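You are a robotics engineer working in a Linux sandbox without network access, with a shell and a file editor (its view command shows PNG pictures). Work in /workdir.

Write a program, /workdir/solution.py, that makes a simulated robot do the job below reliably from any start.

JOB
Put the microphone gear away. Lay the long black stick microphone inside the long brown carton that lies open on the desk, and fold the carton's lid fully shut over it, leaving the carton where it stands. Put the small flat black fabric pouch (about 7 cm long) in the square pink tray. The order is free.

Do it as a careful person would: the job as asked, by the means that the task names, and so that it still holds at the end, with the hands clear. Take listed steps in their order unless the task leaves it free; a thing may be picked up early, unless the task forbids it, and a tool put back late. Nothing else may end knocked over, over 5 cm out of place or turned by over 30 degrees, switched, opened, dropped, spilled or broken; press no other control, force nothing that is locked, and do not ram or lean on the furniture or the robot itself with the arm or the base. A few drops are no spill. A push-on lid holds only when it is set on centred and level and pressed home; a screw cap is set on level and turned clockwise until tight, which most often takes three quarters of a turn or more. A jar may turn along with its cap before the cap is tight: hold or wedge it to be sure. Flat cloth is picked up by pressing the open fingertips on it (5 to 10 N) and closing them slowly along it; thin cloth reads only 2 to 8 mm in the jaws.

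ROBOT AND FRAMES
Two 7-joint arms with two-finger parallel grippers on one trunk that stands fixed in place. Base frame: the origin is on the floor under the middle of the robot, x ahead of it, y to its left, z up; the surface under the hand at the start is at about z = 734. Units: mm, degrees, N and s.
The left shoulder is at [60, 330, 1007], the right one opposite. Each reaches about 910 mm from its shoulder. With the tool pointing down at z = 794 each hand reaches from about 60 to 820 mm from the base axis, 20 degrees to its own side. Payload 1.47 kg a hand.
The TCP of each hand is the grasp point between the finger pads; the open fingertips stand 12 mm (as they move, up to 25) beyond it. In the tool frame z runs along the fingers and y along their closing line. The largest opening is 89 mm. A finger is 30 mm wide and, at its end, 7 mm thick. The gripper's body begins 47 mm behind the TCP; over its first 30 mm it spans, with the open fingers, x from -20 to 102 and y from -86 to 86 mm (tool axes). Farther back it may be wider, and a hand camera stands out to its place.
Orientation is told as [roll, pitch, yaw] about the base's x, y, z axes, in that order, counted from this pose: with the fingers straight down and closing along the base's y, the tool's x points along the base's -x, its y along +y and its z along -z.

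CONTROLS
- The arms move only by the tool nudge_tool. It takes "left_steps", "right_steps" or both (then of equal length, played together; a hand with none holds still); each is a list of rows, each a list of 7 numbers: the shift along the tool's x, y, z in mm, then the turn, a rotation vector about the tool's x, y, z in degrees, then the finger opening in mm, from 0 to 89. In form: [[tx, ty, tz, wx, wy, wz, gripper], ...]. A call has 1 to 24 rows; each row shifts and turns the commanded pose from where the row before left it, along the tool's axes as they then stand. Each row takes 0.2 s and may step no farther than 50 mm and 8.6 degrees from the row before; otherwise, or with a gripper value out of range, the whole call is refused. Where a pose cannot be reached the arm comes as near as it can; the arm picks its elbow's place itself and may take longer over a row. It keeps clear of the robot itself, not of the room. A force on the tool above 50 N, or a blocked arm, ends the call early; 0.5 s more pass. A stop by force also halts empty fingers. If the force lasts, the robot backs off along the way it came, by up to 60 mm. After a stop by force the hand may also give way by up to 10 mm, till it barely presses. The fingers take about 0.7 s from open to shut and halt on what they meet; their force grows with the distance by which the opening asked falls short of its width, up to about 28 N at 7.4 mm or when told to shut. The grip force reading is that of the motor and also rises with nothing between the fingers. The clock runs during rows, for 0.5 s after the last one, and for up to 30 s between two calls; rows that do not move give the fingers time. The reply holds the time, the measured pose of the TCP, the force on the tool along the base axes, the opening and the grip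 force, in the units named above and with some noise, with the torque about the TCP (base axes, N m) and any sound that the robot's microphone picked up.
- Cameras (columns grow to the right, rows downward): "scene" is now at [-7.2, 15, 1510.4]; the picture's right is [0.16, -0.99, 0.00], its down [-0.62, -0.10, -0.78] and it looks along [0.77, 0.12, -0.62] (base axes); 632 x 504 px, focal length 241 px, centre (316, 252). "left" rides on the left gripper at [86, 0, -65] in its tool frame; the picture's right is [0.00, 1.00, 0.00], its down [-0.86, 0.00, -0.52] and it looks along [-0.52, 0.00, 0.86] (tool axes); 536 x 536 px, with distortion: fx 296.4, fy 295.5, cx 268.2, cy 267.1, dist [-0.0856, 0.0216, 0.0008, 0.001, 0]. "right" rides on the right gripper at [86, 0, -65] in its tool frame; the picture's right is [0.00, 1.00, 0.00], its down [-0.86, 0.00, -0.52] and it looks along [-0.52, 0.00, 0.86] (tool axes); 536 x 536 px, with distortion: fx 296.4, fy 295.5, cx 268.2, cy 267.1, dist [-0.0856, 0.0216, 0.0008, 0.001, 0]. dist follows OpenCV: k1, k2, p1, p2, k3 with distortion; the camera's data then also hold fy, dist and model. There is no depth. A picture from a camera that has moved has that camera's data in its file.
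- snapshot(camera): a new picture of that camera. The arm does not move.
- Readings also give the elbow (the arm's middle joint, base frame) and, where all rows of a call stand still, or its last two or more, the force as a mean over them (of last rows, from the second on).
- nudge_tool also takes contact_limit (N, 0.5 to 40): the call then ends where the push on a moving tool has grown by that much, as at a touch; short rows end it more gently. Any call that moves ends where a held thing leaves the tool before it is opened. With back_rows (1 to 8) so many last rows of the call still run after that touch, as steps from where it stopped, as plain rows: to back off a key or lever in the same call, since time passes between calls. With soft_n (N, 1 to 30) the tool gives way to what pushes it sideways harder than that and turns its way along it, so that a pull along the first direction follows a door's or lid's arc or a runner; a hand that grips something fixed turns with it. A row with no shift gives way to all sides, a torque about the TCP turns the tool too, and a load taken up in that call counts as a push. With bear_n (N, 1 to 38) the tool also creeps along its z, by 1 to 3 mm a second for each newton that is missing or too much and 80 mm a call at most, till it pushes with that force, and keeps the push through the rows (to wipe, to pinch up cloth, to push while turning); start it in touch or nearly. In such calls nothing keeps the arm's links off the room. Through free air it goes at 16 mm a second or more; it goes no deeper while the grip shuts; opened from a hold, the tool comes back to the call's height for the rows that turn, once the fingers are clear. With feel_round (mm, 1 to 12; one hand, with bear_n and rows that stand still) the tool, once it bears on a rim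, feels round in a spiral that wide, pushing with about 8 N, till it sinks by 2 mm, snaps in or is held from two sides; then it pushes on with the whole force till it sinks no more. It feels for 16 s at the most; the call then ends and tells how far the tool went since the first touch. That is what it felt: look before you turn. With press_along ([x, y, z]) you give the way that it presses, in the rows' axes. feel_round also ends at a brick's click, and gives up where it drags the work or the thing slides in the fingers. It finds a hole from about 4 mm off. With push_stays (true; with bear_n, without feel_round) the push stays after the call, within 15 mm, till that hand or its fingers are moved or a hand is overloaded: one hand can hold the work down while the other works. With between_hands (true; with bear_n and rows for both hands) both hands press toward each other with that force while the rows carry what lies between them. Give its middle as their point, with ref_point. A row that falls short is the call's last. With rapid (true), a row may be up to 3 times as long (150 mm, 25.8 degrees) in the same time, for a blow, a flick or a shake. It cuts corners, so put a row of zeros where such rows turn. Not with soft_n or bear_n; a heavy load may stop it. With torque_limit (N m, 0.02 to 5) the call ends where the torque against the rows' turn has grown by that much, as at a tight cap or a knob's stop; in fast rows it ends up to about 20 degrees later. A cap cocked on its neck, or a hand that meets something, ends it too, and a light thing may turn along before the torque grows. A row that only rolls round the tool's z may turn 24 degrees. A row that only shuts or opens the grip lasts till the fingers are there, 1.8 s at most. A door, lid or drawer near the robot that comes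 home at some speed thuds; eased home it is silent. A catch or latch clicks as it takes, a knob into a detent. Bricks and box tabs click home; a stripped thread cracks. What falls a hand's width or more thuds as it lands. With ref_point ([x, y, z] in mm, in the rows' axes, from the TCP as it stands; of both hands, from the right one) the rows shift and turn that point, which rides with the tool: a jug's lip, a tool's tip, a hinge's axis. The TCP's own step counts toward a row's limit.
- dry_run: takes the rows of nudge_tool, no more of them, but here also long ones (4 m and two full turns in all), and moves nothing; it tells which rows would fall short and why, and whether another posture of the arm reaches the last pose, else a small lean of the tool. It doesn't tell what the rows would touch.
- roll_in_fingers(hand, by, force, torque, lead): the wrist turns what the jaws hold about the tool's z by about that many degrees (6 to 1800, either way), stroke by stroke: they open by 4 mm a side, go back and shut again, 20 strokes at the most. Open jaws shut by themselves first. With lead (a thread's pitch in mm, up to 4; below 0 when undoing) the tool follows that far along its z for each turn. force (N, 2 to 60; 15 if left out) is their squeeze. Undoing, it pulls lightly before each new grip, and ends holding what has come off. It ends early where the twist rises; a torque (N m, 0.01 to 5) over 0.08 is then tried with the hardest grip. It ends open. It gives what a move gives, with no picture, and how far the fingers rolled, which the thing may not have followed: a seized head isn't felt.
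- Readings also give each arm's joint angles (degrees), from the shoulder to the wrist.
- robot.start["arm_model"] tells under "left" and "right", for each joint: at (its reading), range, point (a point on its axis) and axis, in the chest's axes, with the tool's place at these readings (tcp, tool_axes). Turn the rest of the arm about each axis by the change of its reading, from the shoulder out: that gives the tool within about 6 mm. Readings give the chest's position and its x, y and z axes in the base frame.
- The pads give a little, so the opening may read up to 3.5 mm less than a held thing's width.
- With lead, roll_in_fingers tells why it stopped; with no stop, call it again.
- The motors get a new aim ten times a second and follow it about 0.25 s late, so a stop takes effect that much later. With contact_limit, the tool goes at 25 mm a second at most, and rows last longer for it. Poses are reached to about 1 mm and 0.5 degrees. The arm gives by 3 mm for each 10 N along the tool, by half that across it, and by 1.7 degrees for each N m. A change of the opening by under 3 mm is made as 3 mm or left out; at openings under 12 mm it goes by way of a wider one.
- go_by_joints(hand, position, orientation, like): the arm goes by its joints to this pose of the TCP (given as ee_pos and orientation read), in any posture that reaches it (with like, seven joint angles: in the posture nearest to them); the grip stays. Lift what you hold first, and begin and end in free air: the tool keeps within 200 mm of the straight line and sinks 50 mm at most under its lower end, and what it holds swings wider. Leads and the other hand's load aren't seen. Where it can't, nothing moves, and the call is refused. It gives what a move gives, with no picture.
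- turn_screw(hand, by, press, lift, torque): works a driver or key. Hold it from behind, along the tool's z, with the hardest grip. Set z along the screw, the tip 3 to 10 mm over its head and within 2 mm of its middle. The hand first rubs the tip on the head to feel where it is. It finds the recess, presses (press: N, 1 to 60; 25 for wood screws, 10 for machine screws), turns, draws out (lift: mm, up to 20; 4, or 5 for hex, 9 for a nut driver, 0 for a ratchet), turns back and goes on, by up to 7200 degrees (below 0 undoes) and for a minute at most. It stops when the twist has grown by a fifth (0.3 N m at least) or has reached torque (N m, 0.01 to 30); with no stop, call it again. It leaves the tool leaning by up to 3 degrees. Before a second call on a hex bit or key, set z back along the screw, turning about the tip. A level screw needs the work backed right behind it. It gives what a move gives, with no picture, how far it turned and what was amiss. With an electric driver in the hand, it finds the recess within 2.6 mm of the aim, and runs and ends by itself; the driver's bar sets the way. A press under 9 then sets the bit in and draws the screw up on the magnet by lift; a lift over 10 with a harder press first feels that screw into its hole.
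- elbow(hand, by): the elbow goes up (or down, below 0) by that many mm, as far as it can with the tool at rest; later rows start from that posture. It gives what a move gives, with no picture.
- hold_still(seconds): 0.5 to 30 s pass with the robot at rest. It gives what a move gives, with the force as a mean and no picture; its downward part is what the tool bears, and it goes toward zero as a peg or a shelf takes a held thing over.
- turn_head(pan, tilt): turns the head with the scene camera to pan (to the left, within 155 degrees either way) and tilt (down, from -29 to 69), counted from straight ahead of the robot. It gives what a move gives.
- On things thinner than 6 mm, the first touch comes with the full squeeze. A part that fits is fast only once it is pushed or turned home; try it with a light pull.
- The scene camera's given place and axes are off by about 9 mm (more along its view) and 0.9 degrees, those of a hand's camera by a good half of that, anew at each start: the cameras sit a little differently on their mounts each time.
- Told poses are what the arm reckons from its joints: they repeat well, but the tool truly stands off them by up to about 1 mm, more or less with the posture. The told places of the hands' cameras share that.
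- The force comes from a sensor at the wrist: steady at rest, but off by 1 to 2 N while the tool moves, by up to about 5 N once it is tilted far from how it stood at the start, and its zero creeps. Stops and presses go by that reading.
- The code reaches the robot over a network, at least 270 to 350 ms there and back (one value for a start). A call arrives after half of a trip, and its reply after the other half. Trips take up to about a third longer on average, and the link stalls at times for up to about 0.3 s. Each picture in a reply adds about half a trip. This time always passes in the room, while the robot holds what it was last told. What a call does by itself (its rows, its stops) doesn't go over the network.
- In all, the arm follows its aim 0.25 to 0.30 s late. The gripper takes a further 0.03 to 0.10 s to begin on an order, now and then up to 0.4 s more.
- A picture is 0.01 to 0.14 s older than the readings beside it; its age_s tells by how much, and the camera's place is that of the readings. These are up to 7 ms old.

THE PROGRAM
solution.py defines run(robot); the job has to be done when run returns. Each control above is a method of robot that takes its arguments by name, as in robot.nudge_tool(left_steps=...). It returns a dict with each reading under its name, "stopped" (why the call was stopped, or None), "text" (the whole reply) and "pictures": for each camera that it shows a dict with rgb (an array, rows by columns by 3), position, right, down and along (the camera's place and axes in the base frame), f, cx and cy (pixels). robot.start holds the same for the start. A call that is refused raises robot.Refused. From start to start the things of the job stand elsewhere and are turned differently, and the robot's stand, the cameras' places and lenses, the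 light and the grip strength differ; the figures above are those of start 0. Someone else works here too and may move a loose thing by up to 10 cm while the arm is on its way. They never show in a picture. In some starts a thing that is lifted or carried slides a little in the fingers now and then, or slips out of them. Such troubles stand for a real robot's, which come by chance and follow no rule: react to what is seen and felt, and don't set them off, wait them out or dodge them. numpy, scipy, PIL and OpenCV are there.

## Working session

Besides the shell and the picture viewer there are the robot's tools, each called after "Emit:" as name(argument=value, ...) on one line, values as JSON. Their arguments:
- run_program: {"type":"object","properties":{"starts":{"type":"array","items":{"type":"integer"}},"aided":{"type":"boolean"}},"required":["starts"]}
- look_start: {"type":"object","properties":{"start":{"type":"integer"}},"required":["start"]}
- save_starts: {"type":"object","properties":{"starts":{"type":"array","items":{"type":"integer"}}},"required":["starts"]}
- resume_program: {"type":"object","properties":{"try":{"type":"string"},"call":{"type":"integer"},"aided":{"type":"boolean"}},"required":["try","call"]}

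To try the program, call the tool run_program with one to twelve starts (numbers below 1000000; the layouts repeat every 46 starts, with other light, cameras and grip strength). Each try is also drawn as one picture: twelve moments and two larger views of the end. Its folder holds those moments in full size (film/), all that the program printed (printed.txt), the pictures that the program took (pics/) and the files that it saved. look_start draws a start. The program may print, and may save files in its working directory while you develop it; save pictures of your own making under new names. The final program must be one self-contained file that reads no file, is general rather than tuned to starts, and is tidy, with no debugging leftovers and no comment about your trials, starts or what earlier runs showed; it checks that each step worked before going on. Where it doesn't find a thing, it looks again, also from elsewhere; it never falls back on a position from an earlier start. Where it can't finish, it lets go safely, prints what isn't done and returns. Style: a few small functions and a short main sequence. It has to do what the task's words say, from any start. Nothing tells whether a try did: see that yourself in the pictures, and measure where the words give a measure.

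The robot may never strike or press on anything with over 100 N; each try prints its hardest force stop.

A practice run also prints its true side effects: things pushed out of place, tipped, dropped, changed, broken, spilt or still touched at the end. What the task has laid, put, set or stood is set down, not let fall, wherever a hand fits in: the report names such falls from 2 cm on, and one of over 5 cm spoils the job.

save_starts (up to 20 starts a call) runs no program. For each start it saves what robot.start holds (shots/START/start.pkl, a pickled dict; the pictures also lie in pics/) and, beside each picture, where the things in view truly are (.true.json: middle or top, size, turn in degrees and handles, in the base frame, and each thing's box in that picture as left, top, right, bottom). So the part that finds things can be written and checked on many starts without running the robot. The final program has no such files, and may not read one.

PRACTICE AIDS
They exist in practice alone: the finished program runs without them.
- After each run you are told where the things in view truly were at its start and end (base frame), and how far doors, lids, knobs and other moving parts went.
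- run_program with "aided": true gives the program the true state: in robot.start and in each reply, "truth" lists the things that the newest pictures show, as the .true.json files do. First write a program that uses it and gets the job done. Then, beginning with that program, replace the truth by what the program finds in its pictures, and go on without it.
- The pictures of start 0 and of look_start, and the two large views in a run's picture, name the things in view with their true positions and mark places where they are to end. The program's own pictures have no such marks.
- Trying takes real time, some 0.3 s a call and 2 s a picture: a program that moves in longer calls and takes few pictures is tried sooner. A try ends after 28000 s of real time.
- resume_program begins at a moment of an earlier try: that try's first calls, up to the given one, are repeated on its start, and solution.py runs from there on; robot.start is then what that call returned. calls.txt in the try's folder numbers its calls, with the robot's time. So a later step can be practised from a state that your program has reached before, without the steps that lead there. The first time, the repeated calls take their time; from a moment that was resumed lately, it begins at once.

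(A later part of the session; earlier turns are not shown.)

Emit:
run_program(starts=[123,124,126,127,129,130,131,132,133,134,135,136])

```text
start 123: the program ran to its end; ended at 211 s after 98 calls; force stops 0; side effects: none; picture: runs/016_start123/film.png
truly, at the start (base frame, mm): shotgun microphone middle [487.0, -175.0, 748.0], turned -83.0 degrees; brown microphone carton middle [566.0, 241.0, 752.0], turned 120.0 degrees; black microphone pouch middle [474.0, 69.0, 754.0], turned 10.0 degrees; pink tray top [800.0, -170.0, 737.0], turned -90.0 degrees; brown microphone carton lid middle [523.0, 216.0, 802.0], turned to 120.0 degrees (shut 0.0, open 170.0); tester key middle [758.0, 253.0, 754.0], slid to -0.0 (shut 0.0, open 2.0)
truly, at the end (base frame, mm): brown microphone carton middle [566.0, 241.0, 752.0], turned 120.0 degrees; black microphone pouch middle [787.0, -177.0, 758.0], turned -90.0 degrees; pink tray top [799.0, -177.0, 737.0], turned -90.0 degrees; brown microphone carton lid middle [566.0, 241.0, 771.0], turned to -0.0 degrees (shut 0.0, open 170.0); ink pad middle [590.0, -600.0, 742.0], turned -90.0 degrees; rubber stamp middle [620.0, -420.0, 773.0], turned -80.0 degrees
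truly, parts that move: brown microphone carton lid turns from 0 (shut) to 170 (open) degrees: 120 at the start, -0 to 121.5 on the way, -0 at the end; tester key slides from 0 (shut) to 2 (open) mm: -0 at the start, -0 to -0 on the way, -0 at the end; recorder power switch slides from 0 (shut) to 12 (open) mm: 0 at the start, 0 to 0 on the way, 0 at the end; record key slides from 0 (shut) to 2 (open) mm: -0 at the start, -0 to -0 on the way, -0 at the end; gain dial turns from 0 (shut) to 240 (open) degrees: 120 at the start, 120 to 120 on the way, 120 at the end; battery charger switch slides from 0 (shut) to 12 (open) mm: 0 at the start, 0 to 0 on the way, 0 at the end; spare microphone box lid turns from 0 (shut) to 170 (open) degrees: -0 at the start, -0 to -0 on the way, -0 at the end; stapler arm turns from 0 (shut) to 9 (open) degrees: -0 at the start, -0 to -0 on the way, -0 at the end
Done.

start 124: the program ran to its end; ended at 203 s after 99 calls; force stops 0; side effects: none; picture: runs/016_start124/film.png
truly, at the start (base frame, mm): shotgun microphone middle [472.0, -237.0, 748.0], turned 90.0 degrees; brown microphone carton middle [579.0, 193.0, 752.0], turned -71.0 degrees; black microphone pouch middle [567.0, -153.0, 754.0], turned -173.0 degrees; pink tray top [750.0, -220.0, 737.0], turned -90.0 degrees; brown microphone carton lid middle [626.0, 209.0, 802.0], turned to 120.0 degrees (shut 0.0, open 170.0); battery tester middle [735.0, 220.0, 748.0], turned -90.0 degrees
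truly, at the end (base frame, mm): brown microphone carton middle [580.0, 193.0, 752.0], turned -71.0 degrees; black microphone pouch middle [735.0, -220.0, 758.0], turned 91.0 degrees; pink tray top [751.0, -220.0, 737.0], turned -90.0 degrees; brown microphone carton lid middle [580.0, 193.0, 771.0], turned to -0.0 degrees (shut 0.0, open 170.0); rubber stamp middle [570.0, -470.0, 773.0], turned -80.0 degrees; ink pad middle [540.0, -650.0, 742.0], turned -90.0 degrees
truly, parts that move: brown microphone carton lid turns from 0 (shut) to 170 (open) degrees: 120 at the start, -0 to 120.6 on the way, -0 at the end; tester key slides from 0 (shut) to 2 (open) mm: -0 at the start, -0 to -0 on the way, -0 at the end; recorder power switch slides from 0 (shut) to 12 (open) mm: 0 at the start, 0 to 0 on the way, 0 at the end; battery charger switch slides from 0 (shut) to 12 (open) mm: 0 at the start, 0 to 0 on the way, 0 at the end; record key slides from 0 (shut) to 2 (open) mm: -0 at the start, -0 to -0 on the way, -0 at the end; gain dial turns from 0 (shut) to 240 (open) degrees: 120 at the start, 120 to 120 on the way, 120 at the end; spare microphone box lid turns from 0 (shut) to 170 (open) degrees: -0 at the start, -0 to -0 on the way, -0 at the end; stapler arm turns from 0 (shut) to 9 (open) degrees: -0 at the start, -0 to -0 on the way, -0 at the end
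Done.

start 126: the program ran to its end; ended at 206 s after 98 calls; force stops 0; side effects: none; picture: runs/016_start126/film.png
truly, at the start (base frame, mm): shotgun microphone middle [486.0, -64.0, 748.0], turned -8.0 degrees; brown microphone carton middle [569.0, 271.0, 752.0], turned 52.0 degrees; black microphone pouch middle [481.0, 16.0, 754.0], turned 130.0 degrees; pink tray top [750.0, -170.0, 737.0], turned -90.0 degrees; brown microphone carton lid middle [529.0, 301.0, 802.0], turned to 120.0 degrees (shut 0.0, open 170.0); gain dial middle [722.0, -44.0, 775.0], turned to 120.0 degrees (shut 0.0, open 240.0); recorder power switch middle [720.0, 22.0, 768.0], slid to 0.0 (shut 0.0, open 12.0); record key middle [736.0, -16.0, 766.0], slid to -0.0 (shut 0.0, open 2.0); voice recorder middle [760.0, -10.0, 749.0], turned -90.0 degrees; tester key middle [708.0, 253.0, 754.0], slid to -0.0 (shut 0.0, open 2.0); pink tray middle [750.0, -170.0, 749.0], turned -90.0 degrees; desk microphone plug middle [806.0, 20.0, 771.0], turned -90.0 degrees; memory card middle [806.0, -34.0, 751.0], turned -90.0 degrees; battery tester middle [735.0, 270.0, 748.0], turned -90.0 degrees; rechargeable battery middle [697.0, 500.0, 745.0], turned -94.0 degrees; battery charger switch middle [780.0, 406.0, 758.0], slid to 0.0 (shut 0.0, open 12.0)
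truly, at the end (base frame, mm): brown microphone carton middle [567.0, 273.0, 752.0], turned 52.0 degrees; black microphone pouch middle [735.0, -170.0, 758.0], turned 90.0 degrees; pink tray top [750.0, -170.0, 737.0], turned -90.0 degrees; brown microphone carton lid middle [567.0, 273.0, 771.0], turned to -0.0 degrees (shut 0.0, open 170.0); rubber stamp middle [570.0, -420.0, 773.0], turned -80.0 degrees; ink pad middle [540.0, -600.0, 742.0], turned -90.0 degrees
truly, parts that move: brown microphone carton lid turns from 0 (shut) to 170 (open) degrees: 120 at the start, -0 to 121.9 on the way, -0 at the end; gain dial turns from 0 (shut) to 240 (open) degrees: 120 at the start, 120 to 120 on the way, 120 at the end; recorder power switch slides from 0 (shut) to 12 (open) mm: 0 at the start, 0 to 0 on the way, 0 at the end; record key slides from 0 (shut) to 2 (open) mm: -0 at the start, -0 to -0 on the way, -0 at the end; tester key slides from 0 (shut) to 2 (open) mm: -0 at the start, -0 to -0 on the way, -0 at the end; battery charger switch slides from 0 (shut) to 12 (open) mm: 0 at the start, 0 to 0 on the way, 0 at the end; spare microphone box lid turns from 0 (shut) to 170 (open) degrees: -0 at the start, -0 to -0 on the way, -0 at the end; stapler arm turns from 0 (shut) to 9 (open) degrees: -0 at the start, -0 to -0 on the way, -0 at the end
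Done.

start 127: the program ran to its end; ended at 445 s after 250 calls; force stops 0; side effects: none; picture: runs/016_start127/film.png
truly, at the start (base frame, mm): shotgun microphone middle [447.0, -206.0, 748.0], turned -110.0 degrees; brown microphone carton middle [448.0, 292.0, 752.0], turned -176.0 degrees; black microphone pouch middle [350.0, -83.0, 754.0], turned -3.0 degrees; pink tray top [700.0, -170.0, 737.0], turned -90.0 degrees; brown microphone carton lid middle [452.0, 242.0, 802.0], turned to 120.0 degrees (shut 0.0, open 170.0); rechargeable battery middle [647.0, 500.0, 745.0], turned -94.0 degrees; tester key middle [658.0, 253.0, 754.0], slid to -0.0 (shut 0.0, open 2.0); rechargeable battery middle [685.0, 500.0, 745.0], turned -90.0 degrees; battery dish middle [685.0, 500.0, 740.0], turned -90.0 degrees; battery charger switch middle [730.0, 406.0, 758.0], slid to 0.0 (shut 0.0, open 12.0); battery tester middle [685.0, 270.0, 748.0], turned -90.0 degrees; gain dial middle [672.0, -44.0, 775.0], turned to 120.0 degrees (shut 0.0, open 240.0); rechargeable battery middle [723.0, 500.0, 745.0], turned -86.0 degrees; recorder power switch middle [670.0, 22.0, 768.0], slid to 0.0 (shut 0.0, open 12.0); record key middle [686.0, -16.0, 766.0], slid to -0.0 (shut 0.0, open 2.0); battery charger middle [770.0, 400.0, 749.0], turned -90.0 degrees
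truly, at the end (base frame, mm): brown microphone carton middle [447.0, 291.0, 752.0], turned -176.0 degrees; black microphone pouch middle [350.0, -83.0, 754.0], turned -3.0 degrees; pink tray top [700.0, -170.0, 737.0], turned -90.0 degrees; brown microphone carton lid middle [447.0, 291.0, 771.0], turned to -0.0 degrees (shut 0.0, open 170.0); rubber stamp middle [520.0, -420.0, 773.0], turned -80.0 degrees; ink pad middle [490.0, -600.0, 742.0], turned -90.0 degrees
truly, parts that move: brown microphone carton lid turns from 0 (shut) to 170 (open) degrees: 120 at the start, -0 to 122.1 on the way, -0 at the end; tester key slides from 0 (shut) to 2 (open) mm: -0 at the start, -0 to -0 on the way, -0 at the end; battery charger switch slides from 0 (shut) to 12 (open) mm: 0 at the start, 0 to 0 on the way, 0 at the end; gain dial turns from 0 (shut) to 240 (open) degrees: 120 at the start, 120 to 120 on the way, 120 at the end; recorder power switch slides from 0 (shut) to 12 (open) mm: 0 at the start, 0 to 0 on the way, 0 at the end; record key slides from 0 (shut) to 2 (open) mm: -0 at the start, -0 to -0 on the way, -0 at the end; spare microphone box lid turns from 0 (shut) to 170 (open) degrees: -0 at the start, -0 to -0 on the way, -0 at the end; stapler arm turns from 0 (shut) to 9 (open) degrees: -0 at the start, -0 to -0 on the way, -0 at the end
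Setback: the pouch is not to be seen
Setback: the pouch is not to be seen
Setback: the pouch is not to be seen
Setback: the pouch is not to be seen
Setback: the pouch is not to be seen
Setback: the pouch is not to be seen
Setback: the pouch is not to be seen
Setback: the pouch is not to be seen
Setback: the pouch is not to be seen
Setback: the pouch is not to be seen
Setback: the pouch is not to be seen
Setback: the pouch is not to be seen
Setback: the pouch is not to be seen
Not done: the pouch is not in the tray

start 129: the program ran to its end; ended at 213 s after 98 calls; force stops 0; side effects: none; picture: runs/016_start129/film.png
truly, at the start (base frame, mm): shotgun microphone middle [592.0, -127.0, 748.0], turned -110.0 degrees; brown microphone carton middle [632.0, 144.0, 752.0], turned -125.0 degrees; black microphone pouch middle [485.0, 42.0, 754.0], turned 122.0 degrees; pink tray top [800.0, -170.0, 737.0], turned -90.0 degrees; brown microphone carton lid middle [673.0, 116.0, 802.0], turned to 120.0 degrees (shut 0.0, open 170.0); gain dial middle [772.0, -44.0, 775.0], turned to 120.0 degrees (shut 0.0, open 240.0); rubber stamp middle [620.0, -420.0, 773.0], turned -80.0 degrees; recorder power switch middle [770.0, 22.0, 768.0], slid to 0.0 (shut 0.0, open 12.0); record key middle [786.0, -16.0, 766.0], slid to -0.0 (shut 0.0, open 2.0); pink tray middle [800.0, -170.0, 749.0], turned -90.0 degrees; spare microphone box lid middle [780.0, -330.0, 763.0], turned to -0.0 degrees (shut 0.0, open 170.0); voice recorder middle [810.0, -10.0, 749.0], turned -90.0 degrees
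truly, at the end (base frame, mm): brown microphone carton middle [632.0, 144.0, 752.0], turned -125.0 degrees; black microphone pouch middle [788.0, -170.0, 758.0], turned 90.0 degrees; pink tray top [801.0, -170.0, 737.0], turned -90.0 degrees; brown microphone carton lid middle [632.0, 144.0, 771.0], turned to -0.0 degrees (shut 0.0, open 170.0); ink pad middle [590.0, -600.0, 742.0], turned -90.0 degrees; rubber stamp middle [620.0, -420.0, 773.0], turned -80.0 degrees
truly, parts that move: brown microphone carton lid turns from 0 (shut) to 170 (open) degrees: 120 at the start, -0 to 120.1 on the way, -0 at the end; gain dial turns from 0 (shut) to 240 (open) degrees: 120 at the start, 120 to 120 on the way, 120 at the end; recorder power switch slides from 0 (shut) to 12 (open) mm: 0 at the start, 0 to 0 on the way, 0 at the end; record key slides from 0 (shut) to 2 (open) mm: -0 at the start, -0 to -0 on the way, -0 at the end; spare microphone box lid turns from 0 (shut) to 170 (open) degrees: -0 at the start, -0 to -0 on the way, -0 at the end; tester key slides from 0 (shut) to 2 (open) mm: -0 at the start, -0 to -0 on the way, -0 at the end; battery charger switch slides from 0 (shut) to 12 (open) mm: 0 at the start, 0 to 0 on the way, 0 at the end; stapler arm turns from 0 (shut) to 9 (open) degrees: -0 at the start, -0 to -0 on the way, -0 at the end
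Done.

start 130: the program ran to its end; ended at 212 s after 98 calls; force stops 0; side effects: none; picture: runs/016_start130/film.png
truly, at the start (base frame, mm): shotgun microphone middle [411.0, 39.0, 748.0], turned -94.0 degrees; brown microphone carton middle [602.0, 304.0, 752.0], turned -80.0 degrees; black microphone pouch middle [526.0, 55.0, 754.0], turned -171.0 degrees; pink tray top [750.0, -120.0, 737.0], turned -90.0 degrees; brown microphone carton lid middle [651.0, 312.0, 802.0], turned to 120.0 degrees (shut 0.0, open 170.0); gain dial middle [722.0, 6.0, 775.0], turned to 120.0 degrees (shut 0.0, open 240.0); record key middle [736.0, 34.0, 766.0], slid to -0.0 (shut 0.0, open 2.0); recorder power switch middle [720.0, 72.0, 768.0], slid to 0.0 (shut 0.0, open 12.0); pink tray middle [750.0, -120.0, 749.0], turned -90.0 degrees; voice recorder middle [760.0, 40.0, 749.0], turned -90.0 degrees; desk microphone plug middle [806.0, 70.0, 771.0], turned -90.0 degrees; memory card middle [806.0, 16.0, 751.0], turned -90.0 degrees; spare microphone box lid middle [730.0, -280.0, 763.0], turned to -0.0 degrees (shut 0.0, open 170.0); spare lavalier microphone box middle [730.0, -280.0, 748.0], turned -98.0 degrees; rubber stamp middle [570.0, -370.0, 773.0], turned -80.0 degrees
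truly, at the end (base frame, mm): brown microphone carton middle [601.0, 305.0, 752.0], turned -80.0 degrees; black microphone pouch middle [755.0, -116.0, 758.0], turned 120.0 degrees; pink tray top [747.0, -115.0, 737.0], turned -90.0 degrees; brown microphone carton lid middle [601.0, 305.0, 771.0], turned to -0.0 degrees (shut 0.0, open 170.0); ink pad middle [540.0, -550.0, 742.0], turned -90.0 degrees; rubber stamp middle [570.0, -370.0, 773.0], turned -80.0 degrees
truly, parts that move: brown microphone carton lid turns from 0 (shut) to 170 (open) degrees: 120 at the start, -0 to 121 on the way, -0 at the end; gain dial turns from 0 (shut) to 240 (open) degrees: 120 at the start, 120 to 120 on the way, 120 at the end; record key slides from 0 (shut) to 2 (open) mm: -0 at the start, -0 to -0 on the way, -0 at the end; recorder power switch slides from 0 (shut) to 12 (open) mm: 0 at the start, 0 to 0 on the way, 0 at the end; spare microphone box lid turns from 0 (shut) to 170 (open) degrees: -0 at the start, -0 to -0 on the way, -0 at the end; microphone head turns from 0 (shut) to 60 (open) degrees: 0 at the start, 0 to 0 on the way, 0 at the end; tester key slides from 0 (shut) to 2 (open) mm: -0 at the start, -0 to -0 on the way, -0 at the end; stapler arm turns from 0 (shut) to 9 (open) degrees: -0 at the start, -0 to -0 on the way, -0 at the end
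Done.

start 131: the program ran to its end; ended at 207 s after 98 calls; force stops 0; side effects: none; picture: runs/016_start131/film.png
truly, at the start (base frame, mm): shotgun microphone middle [498.0, -113.0, 748.0], turned -29.0 degrees; brown microphone carton middle [467.0, 256.0, 752.0], turned -75.0 degrees; black microphone pouch middle [541.0, -278.0, 754.0], turned 177.0 degrees; pink tray top [700.0, -220.0, 737.0], turned -90.0 degrees; brown microphone carton lid middle [515.0, 269.0, 802.0], turned to 120.0 degrees (shut 0.0, open 170.0); gain dial middle [672.0, -94.0, 775.0], turned to 120.0 degrees (shut 0.0, open 240.0); recorder power switch middle [670.0, -28.0, 768.0], slid to 0.0 (shut 0.0, open 12.0); record key middle [686.0, -66.0, 766.0], slid to -0.0 (shut 0.0, open 2.0); voice recorder middle [710.0, -60.0, 749.0], turned -90.0 degrees; tester key middle [658.0, 203.0, 754.0], slid to -0.0 (shut 0.0, open 2.0); pink tray middle [700.0, -220.0, 749.0], turned -90.0 degrees; desk microphone plug middle [756.0, -30.0, 771.0], turned -90.0 degrees; battery tester middle [685.0, 220.0, 748.0], turned -90.0 degrees; memory card middle [756.0, -84.0, 751.0], turned -90.0 degrees
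truly, at the end (base frame, mm): brown microphone carton middle [466.0, 255.0, 752.0], turned -76.0 degrees; black microphone pouch middle [687.0, -223.0, 758.0], turned 91.0 degrees; pink tray top [700.0, -220.0, 737.0], turned -90.0 degrees; brown microphone carton lid middle [466.0, 255.0, 771.0], turned to -0.0 degrees (shut 0.0, open 170.0); rubber stamp middle [520.0, -470.0, 773.0], turned -80.0 degrees; ink pad middle [490.0, -650.0, 742.0], turned -90.0 degrees; rechargeable battery middle [647.0, 450.0, 745.0], turned -94.0 degrees
truly, parts that move: brown microphone carton lid turns from 0 (shut) to 170 (open) degrees: 120 at the start, -0 to 120.2 on the way, -0 at the end; gain dial turns from 0 (shut) to 240 (open) degrees: 120 at the start, 120 to 120 on the way, 120 at the end; recorder power switch slides from 0 (shut) to 12 (open) mm: 0 at the start, 0 to 0 on the way, 0 at the end; record key slides from 0 (shut) to 2 (open) mm: -0 at the start, -0 to -0 on the way, -0 at the end; tester key slides from 0 (shut) to 2 (open) mm: -0 at the start, -0 to -0 on the way, -0 at the end; battery charger switch slides from 0 (shut) to 12 (open) mm: 0 at the start, 0 to 0 on the way, 0 at the end; spare microphone box lid turns from 0 (shut) to 170 (open) degrees: -0 at the start, -0 to -0 on the way, -0 at the end; microphone head turns from 0 (shut) to 60 (open) degrees: 0 at the start, 0 to 0 on the way, 0 at the end
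Done.

start 132: the program ran to its end; ended at 259 s after 122 calls; force stops 0; side effects: none; picture: runs/016_start132/film.png
truly, at the start (base frame, mm): shotgun microphone middle [485.0, -105.0, 748.0], turned -90.0 degrees; brown microphone carton middle [507.0, 238.0, 752.0], turned 13.0 degrees; black microphone pouch middle [503.0, 65.0, 754.0], turned -130.0 degrees; pink tray top [750.0, -170.0, 737.0], turned -90.0 degrees; brown microphone carton lid middle [496.0, 287.0, 802.0], turned to 120.0 degrees (shut 0.0, open 170.0); gain dial middle [722.0, -44.0, 775.0], turned to 120.0 degrees (shut 0.0, open 240.0); recorder power switch middle [720.0, 22.0, 768.0], slid to 0.0 (shut 0.0, open 12.0)
truly, at the end (base frame, mm): brown microphone carton middle [507.0, 235.0, 752.0], turned 13.0 degrees; black microphone pouch middle [742.0, -167.0, 758.0], turned -92.0 degrees; pink tray top [759.0, -164.0, 737.0], turned -92.0 degrees; brown microphone carton lid middle [507.0, 235.0, 771.0], turned to -0.0 degrees (shut 0.0, open 170.0); rubber stamp middle [570.0, -420.0, 773.0], turned -80.0 degrees; ink pad middle [540.0, -600.0, 742.0], turned -90.0 degrees
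truly, parts that move: brown microphone carton lid turns from 0 (shut) to 170 (open) degrees: 120 at the start, -0 to 123.1 on the way, -0 at the end; gain dial turns from 0 (shut) to 240 (open) degrees: 120 at the start, 120 to 120 on the way, 120 at the end; recorder power switch slides from 0 (shut) to 12 (open) mm: 0 at the start, 0 to 0 on the way, 0 at the end; tester key slides from 0 (shut) to 2 (open) mm: -0 at the start, -0 to -0 on the way, -0 at the end; record key slides from 0 (shut) to 2 (open) mm: -0 at the start, -0 to -0 on the way, -0 at the end; battery charger switch slides from 0 (shut) to 12 (open) mm: 0 at the start, 0 to 0 on the way, 0 at the end; spare microphone box lid turns from 0 (shut) to 170 (open) degrees: -0 at the start, -0 to -0 on the way, -0 at the end; stapler arm turns from 0 (shut) to 9 (open) degrees: -0 at the start, -0 to -0 on the way, -0 at the end
Setback: stopped in row 11 (left hand): the held thing left the tool; the commanded pose is now the measured one
Done.

start 133: the program ran to its end; ended at 246 s after 114 calls; force stops 0; side effects: none; picture: runs/016_start133/film.png
truly, at the start (base frame, mm): shotgun microphone middle [506.0, -102.0, 748.0], turned -41.0 degrees; brown microphone carton middle [547.0, 227.0, 752.0], turned 115.0 degrees; black microphone pouch middle [661.0, -97.0, 754.0], turned 20.0 degrees; pink tray top [800.0, -120.0, 737.0], turned -90.0 degrees; brown microphone carton lid middle [502.0, 206.0, 802.0], turned to 120.0 degrees (shut 0.0, open 170.0); tester key middle [758.0, 303.0, 754.0], slid to -0.0 (shut 0.0, open 2.0); battery tester middle [785.0, 320.0, 748.0], turned -90.0 degrees
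truly, at the end (base frame, mm): brown microphone carton middle [545.0, 226.0, 752.0], turned 115.0 degrees; black microphone pouch middle [788.0, -120.0, 758.0], turned -60.0 degrees; pink tray top [801.0, -121.0, 737.0], turned -90.0 degrees; brown microphone carton lid middle [545.0, 226.0, 771.0], turned to -0.0 degrees (shut 0.0, open 170.0); ink pad middle [590.0, -550.0, 742.0], turned -90.0 degrees; rubber stamp middle [620.0, -370.0, 773.0], turned -80.0 degrees
truly, parts that move: brown microphone carton lid turns from 0 (shut) to 170 (open) degrees: 120 at the start, -0 to 122 on the way, -0 at the end; tester key slides from 0 (shut) to 2 (open) mm: -0 at the start, -0 to -0 on the way, -0 at the end; recorder power switch slides from 0 (shut) to 12 (open) mm: 0 at the start, 0 to 0 on the way, 0 at the end; gain dial turns from 0 (shut) to 240 (open) degrees: 120 at the start, 120 to 120 on the way, 120 at the end; record key slides from 0 (shut) to 2 (open) mm: -0 at the start, -0 to -0 on the way, -0 at the end; spare microphone box lid turns from 0 (shut) to 170 (open) degrees: -0 at the start, -0 to -0 on the way, -0 at the end; stapler arm turns from 0 (shut) to 9 (open) degrees: -0 at the start, -0 to -0 on the way, -0 at the end; microphone head turns from 0 (shut) to 60 (open) degrees: 0 at the start, 0 to 0 on the way, 0 at the end
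Setback: the microphone is not where it was
Done.

start 134: the program ran to its end; ended at 220 s after 98 calls; force stops 0; side effects: none; picture: runs/016_start134/film.png
truly, at the start (base frame, mm): shotgun microphone middle [470.0, -99.0, 748.0], turned -86.0 degrees; brown microphone carton middle [519.0, 130.0, 752.0], turned 7.0 degrees; black microphone pouch middle [445.0, -259.0, 754.0], turned -20.0 degrees; pink tray top [750.0, -220.0, 737.0], turned -90.0 degrees; brown microphone carton lid middle [513.0, 180.0, 802.0], turned to 120.0 degrees (shut 0.0, open 170.0); tester key middle [708.0, 203.0, 754.0], slid to -0.0 (shut 0.0, open 2.0); battery tester middle [735.0, 220.0, 748.0], turned -90.0 degrees; battery charger switch middle [780.0, 356.0, 758.0], slid to 0.0 (shut 0.0, open 12.0); rechargeable battery middle [697.0, 450.0, 745.0], turned -94.0 degrees; battery charger middle [820.0, 350.0, 749.0], turned -90.0 degrees; rechargeable battery middle [735.0, 450.0, 745.0], turned -90.0 degrees; phone charging pad middle [830.0, 100.0, 739.0], turned -90.0 degrees; battery dish middle [735.0, 450.0, 740.0], turned -90.0 degrees; recorder power switch middle [720.0, -28.0, 768.0], slid to 0.0 (shut 0.0, open 12.0); rechargeable battery middle [773.0, 450.0, 745.0], turned -86.0 degrees; desk microphone plug middle [806.0, -30.0, 771.0], turned -90.0 degrees
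truly, at the end (base frame, mm): brown microphone carton middle [519.0, 131.0, 752.0], turned 7.0 degrees; black microphone pouch middle [736.0, -221.0, 758.0], turned -89.0 degrees; pink tray top [751.0, -220.0, 737.0], turned -90.0 degrees; brown microphone carton lid middle [519.0, 131.0, 771.0], turned to -0.0 degrees (shut 0.0, open 170.0); rubber stamp middle [570.0, -470.0, 773.0], turned -80.0 degrees; ink pad middle [540.0, -650.0, 742.0], turned -90.0 degrees
truly, parts that move: brown microphone carton lid turns from 0 (shut) to 170 (open) degrees: 120 at the start, -0 to 121.9 on the way, -0 at the end; tester key slides from 0 (shut) to 2 (open) mm: -0 at the start, -0 to -0 on the way, -0 at the end; battery charger switch slides from 0 (shut) to 12 (open) mm: 0 at the start, 0 to 0 on the way, 0 at the end; recorder power switch slides from 0 (shut) to 12 (open) mm: 0 at the start, 0 to 0 on the way, 0 at the end; record key slides from 0 (shut) to 2 (open) mm: -0 at the start, -0 to -0 on the way, -0 at the end; gain dial turns from 0 (shut) to 240 (open) degrees: 120 at the start, 120 to 120 on the way, 120 at the end; spare microphone box lid turns from 0 (shut) to 170 (open) degrees: -0 at the start, -0 to -0 on the way, -0 at the end; stapler arm turns from 0 (shut) to 9 (open) degrees: -0 at the start, -0 to -0 on the way, -0 at the end
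Done.

start 135: the program ran to its end; ended at 207 s after 98 calls; force stops 0; side effects: none; picture: runs/016_start135/film.png
truly, at the start (base frame, mm): shotgun microphone middle [493.0, -198.0, 748.0], turned -28.0 degrees; brown microphone carton middle [546.0, 329.0, 752.0], turned 84.0 degrees; black microphone pouch middle [566.0, 83.0, 754.0], turned 180.0 degrees; pink tray top [700.0, -120.0, 737.0], turned -90.0 degrees; brown microphone carton lid middle [496.0, 335.0, 802.0], turned to 120.0 degrees (shut 0.0, open 170.0); tester key middle [658.0, 303.0, 754.0], slid to -0.0 (shut 0.0, open 2.0); rechargeable battery middle [647.0, 550.0, 745.0], turned -94.0 degrees; battery tester middle [685.0, 320.0, 748.0], turned -90.0 degrees; rechargeable battery middle [685.0, 550.0, 745.0], turned -90.0 degrees; battery charger switch middle [730.0, 456.0, 758.0], slid to 0.0 (shut 0.0, open 12.0); battery dish middle [685.0, 550.0, 740.0], turned -90.0 degrees; gain dial middle [672.0, 6.0, 775.0], turned to 120.0 degrees (shut 0.0, open 240.0); rechargeable battery middle [723.0, 550.0, 745.0], turned -86.0 degrees; recorder power switch middle [670.0, 72.0, 768.0], slid to 0.0 (shut 0.0, open 12.0); record key middle [686.0, 34.0, 766.0], slid to -0.0 (shut 0.0, open 2.0); battery charger middle [770.0, 450.0, 749.0], turned -90.0 degrees
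truly, at the end (base frame, mm): brown microphone carton middle [545.0, 329.0, 752.0], turned 84.0 degrees; black microphone pouch middle [689.0, -119.0, 758.0], turned 120.0 degrees; pink tray top [699.0, -117.0, 737.0], turned -91.0 degrees; brown microphone carton lid middle [545.0, 329.0, 771.0], turned to -0.0 degrees (shut 0.0, open 170.0); ink pad middle [490.0, -550.0, 742.0], turned -90.0 degrees; rubber stamp middle [520.0, -370.0, 773.0], turned -80.0 degrees
truly, parts that move: brown microphone carton lid turns from 0 (shut) to 170 (open) degrees: 120 at the start, -0 to 121 on the way, -0 at the end; tester key slides from 0 (shut) to 2 (open) mm: -0 at the start, -0 to -0 on the way, -0 at the end; battery charger switch slides from 0 (shut) to 12 (open) mm: 0 at the start, 0 to 0 on the way, 0 at the end; gain dial turns from 0 (shut) to 240 (open) degrees: 120 at the start, 120 to 120 on the way, 120 at the end; recorder power switch slides from 0 (shut) to 12 (open) mm: 0 at the start, 0 to 0 on the way, 0 at the end; record key slides from 0 (shut) to 2 (open) mm: -0 at the start, -0 to -0 on the way, -0 at the end; spare microphone box lid turns from 0 (shut) to 170 (open) degrees: -0 at the start, -0 to -0 on the way, -0 at the end; stapler arm turns from 0 (shut) to 9 (open) degrees: -0 at the start, -0 to -0 on the way, -0 at the end
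Done.

start 136: the program ran to its end; ended at 204 s after 98 calls; force stops 0; side effects: none; picture: runs/016_start136/film.png
truly, at the start (base frame, mm): shotgun microphone middle [597.0, -154.0, 748.0], turned 100.0 degrees; brown microphone carton middle [571.0, 210.0, 752.0], turned 84.0 degrees; black microphone pouch middle [594.0, 19.0, 754.0], turned 153.0 degrees; pink tray top [750.0, -170.0, 737.0], turned -90.0 degrees; brown microphone carton lid middle [521.0, 215.0, 802.0], turned to 120.0 degrees (shut 0.0, open 170.0); gain dial middle [722.0, -44.0, 775.0], turned to 120.0 degrees (shut 0.0, open 240.0); recorder power switch middle [720.0, 22.0, 768.0], slid to 0.0 (shut 0.0, open 12.0); record key middle [736.0, -16.0, 766.0], slid to -0.0 (shut 0.0, open 2.0); rubber stamp middle [570.0, -420.0, 773.0], turned -80.0 degrees; pink tray middle [750.0, -170.0, 749.0], turned -90.0 degrees; voice recorder middle [760.0, -10.0, 749.0], turned -90.0 degrees; spare microphone box lid middle [730.0, -330.0, 763.0], turned to -0.0 degrees (shut 0.0, open 170.0)
truly, at the end (base frame, mm): brown microphone carton middle [569.0, 210.0, 752.0], turned 84.0 degrees; black microphone pouch middle [735.0, -172.0, 758.0], turned 91.0 degrees; pink tray top [750.0, -173.0, 737.0], turned -90.0 degrees; brown microphone carton lid middle [569.0, 210.0, 771.0], turned to -0.0 degrees (shut 0.0, open 170.0); rubber stamp middle [570.0, -420.0, 773.0], turned -80.0 degrees; ink pad middle [540.0, -600.0, 742.0], turned -90.0 degrees
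truly, parts that move: brown microphone carton lid turns from 0 (shut) to 170 (open) degrees: 120 at the start, -0 to 123.3 on the way, -0 at the end; gain dial turns from 0 (shut) to 240 (open) degrees: 120 at the start, 120 to 120 on the way, 120 at the end; recorder power switch slides from 0 (shut) to 12 (open) mm: 0 at the start, 0 to 0 on the way, 0 at the end; record key slides from 0 (shut) to 2 (open) mm: -0 at the start, -0 to -0 on the way, -0 at the end; spare microphone box lid turns from 0 (shut) to 170 (open) degrees: -0 at the start, -0 to -0 on the way, -0 at the end; tester key slides from 0 (shut) to 2 (open) mm: -0 at the start, -0 to -0 on the way, -0 at the end; stapler arm turns from 0 (shut) to 9 (open) degrees: -0 at the start, -0 to -0 on the way, -0 at the end; battery charger switch slides from 0 (shut) to 12 (open) mm: 0 at the start, 0 to 0 on the way, 0 at the end
Done.
```

```bash
cd /workdir; ls; ls runs | tail -30; ls dev; cat dev/build.sh; wc -l dev/p*.py
```

```text
dev
pics
runs
shots
solution.py
start0
011_start33
011_start5
011_start9
012_start19
012_start24
012_start28
012_start5
012_start9
013_start0
013_start10
013_start12
013_start2
013_start25
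013_start30
013_start4
014_start12
015_start12
015_start2
016_start123
016_start124
016_start126
016_start127
016_start129
016_start130
016_start131
016_start132
016_start133
016_start134
016_start135
016_start136
a.png
b.png
both.py
build.sh
cam.py
dbg.py
e1.py
e2.py
e3.py
e4.py
ed.py
f1.pkl
f2.pkl
lib0.py
logs.py
mkstage.py
o1.txt
o2.txt
p1_base.py
p2_hand.py
p3_eye.py
p4_job.py
rep.py
s1.py
s2.py
s3.py
s4.py
s5.py
s6.py
sh.pkl
sheet.py
sol_v1.py
stage.py
t1.py
t10.py
t11.py
t12.py
t13.py
t14.py
t15.py
t16.py
t17.py
t2.py
t3.py
t4.py
t5.py
t6.py
t7.py
t8.py
t9.py
truth.py
v0.py
v1.py
#!/bin/sh
cd /workdir/dev; cat p1_base.py p2_hand.py p3_eye.py p4_job.py $1 > ../solution.py; python -c "import ast;ast.parse(open('../solution.py').read())"; wc -l ../solution.py
   80 dev/p1_base.py
  102 dev/p2_hand.py
  219 dev/p3_eye.py
  296 dev/p4_job.py
  697 total
```

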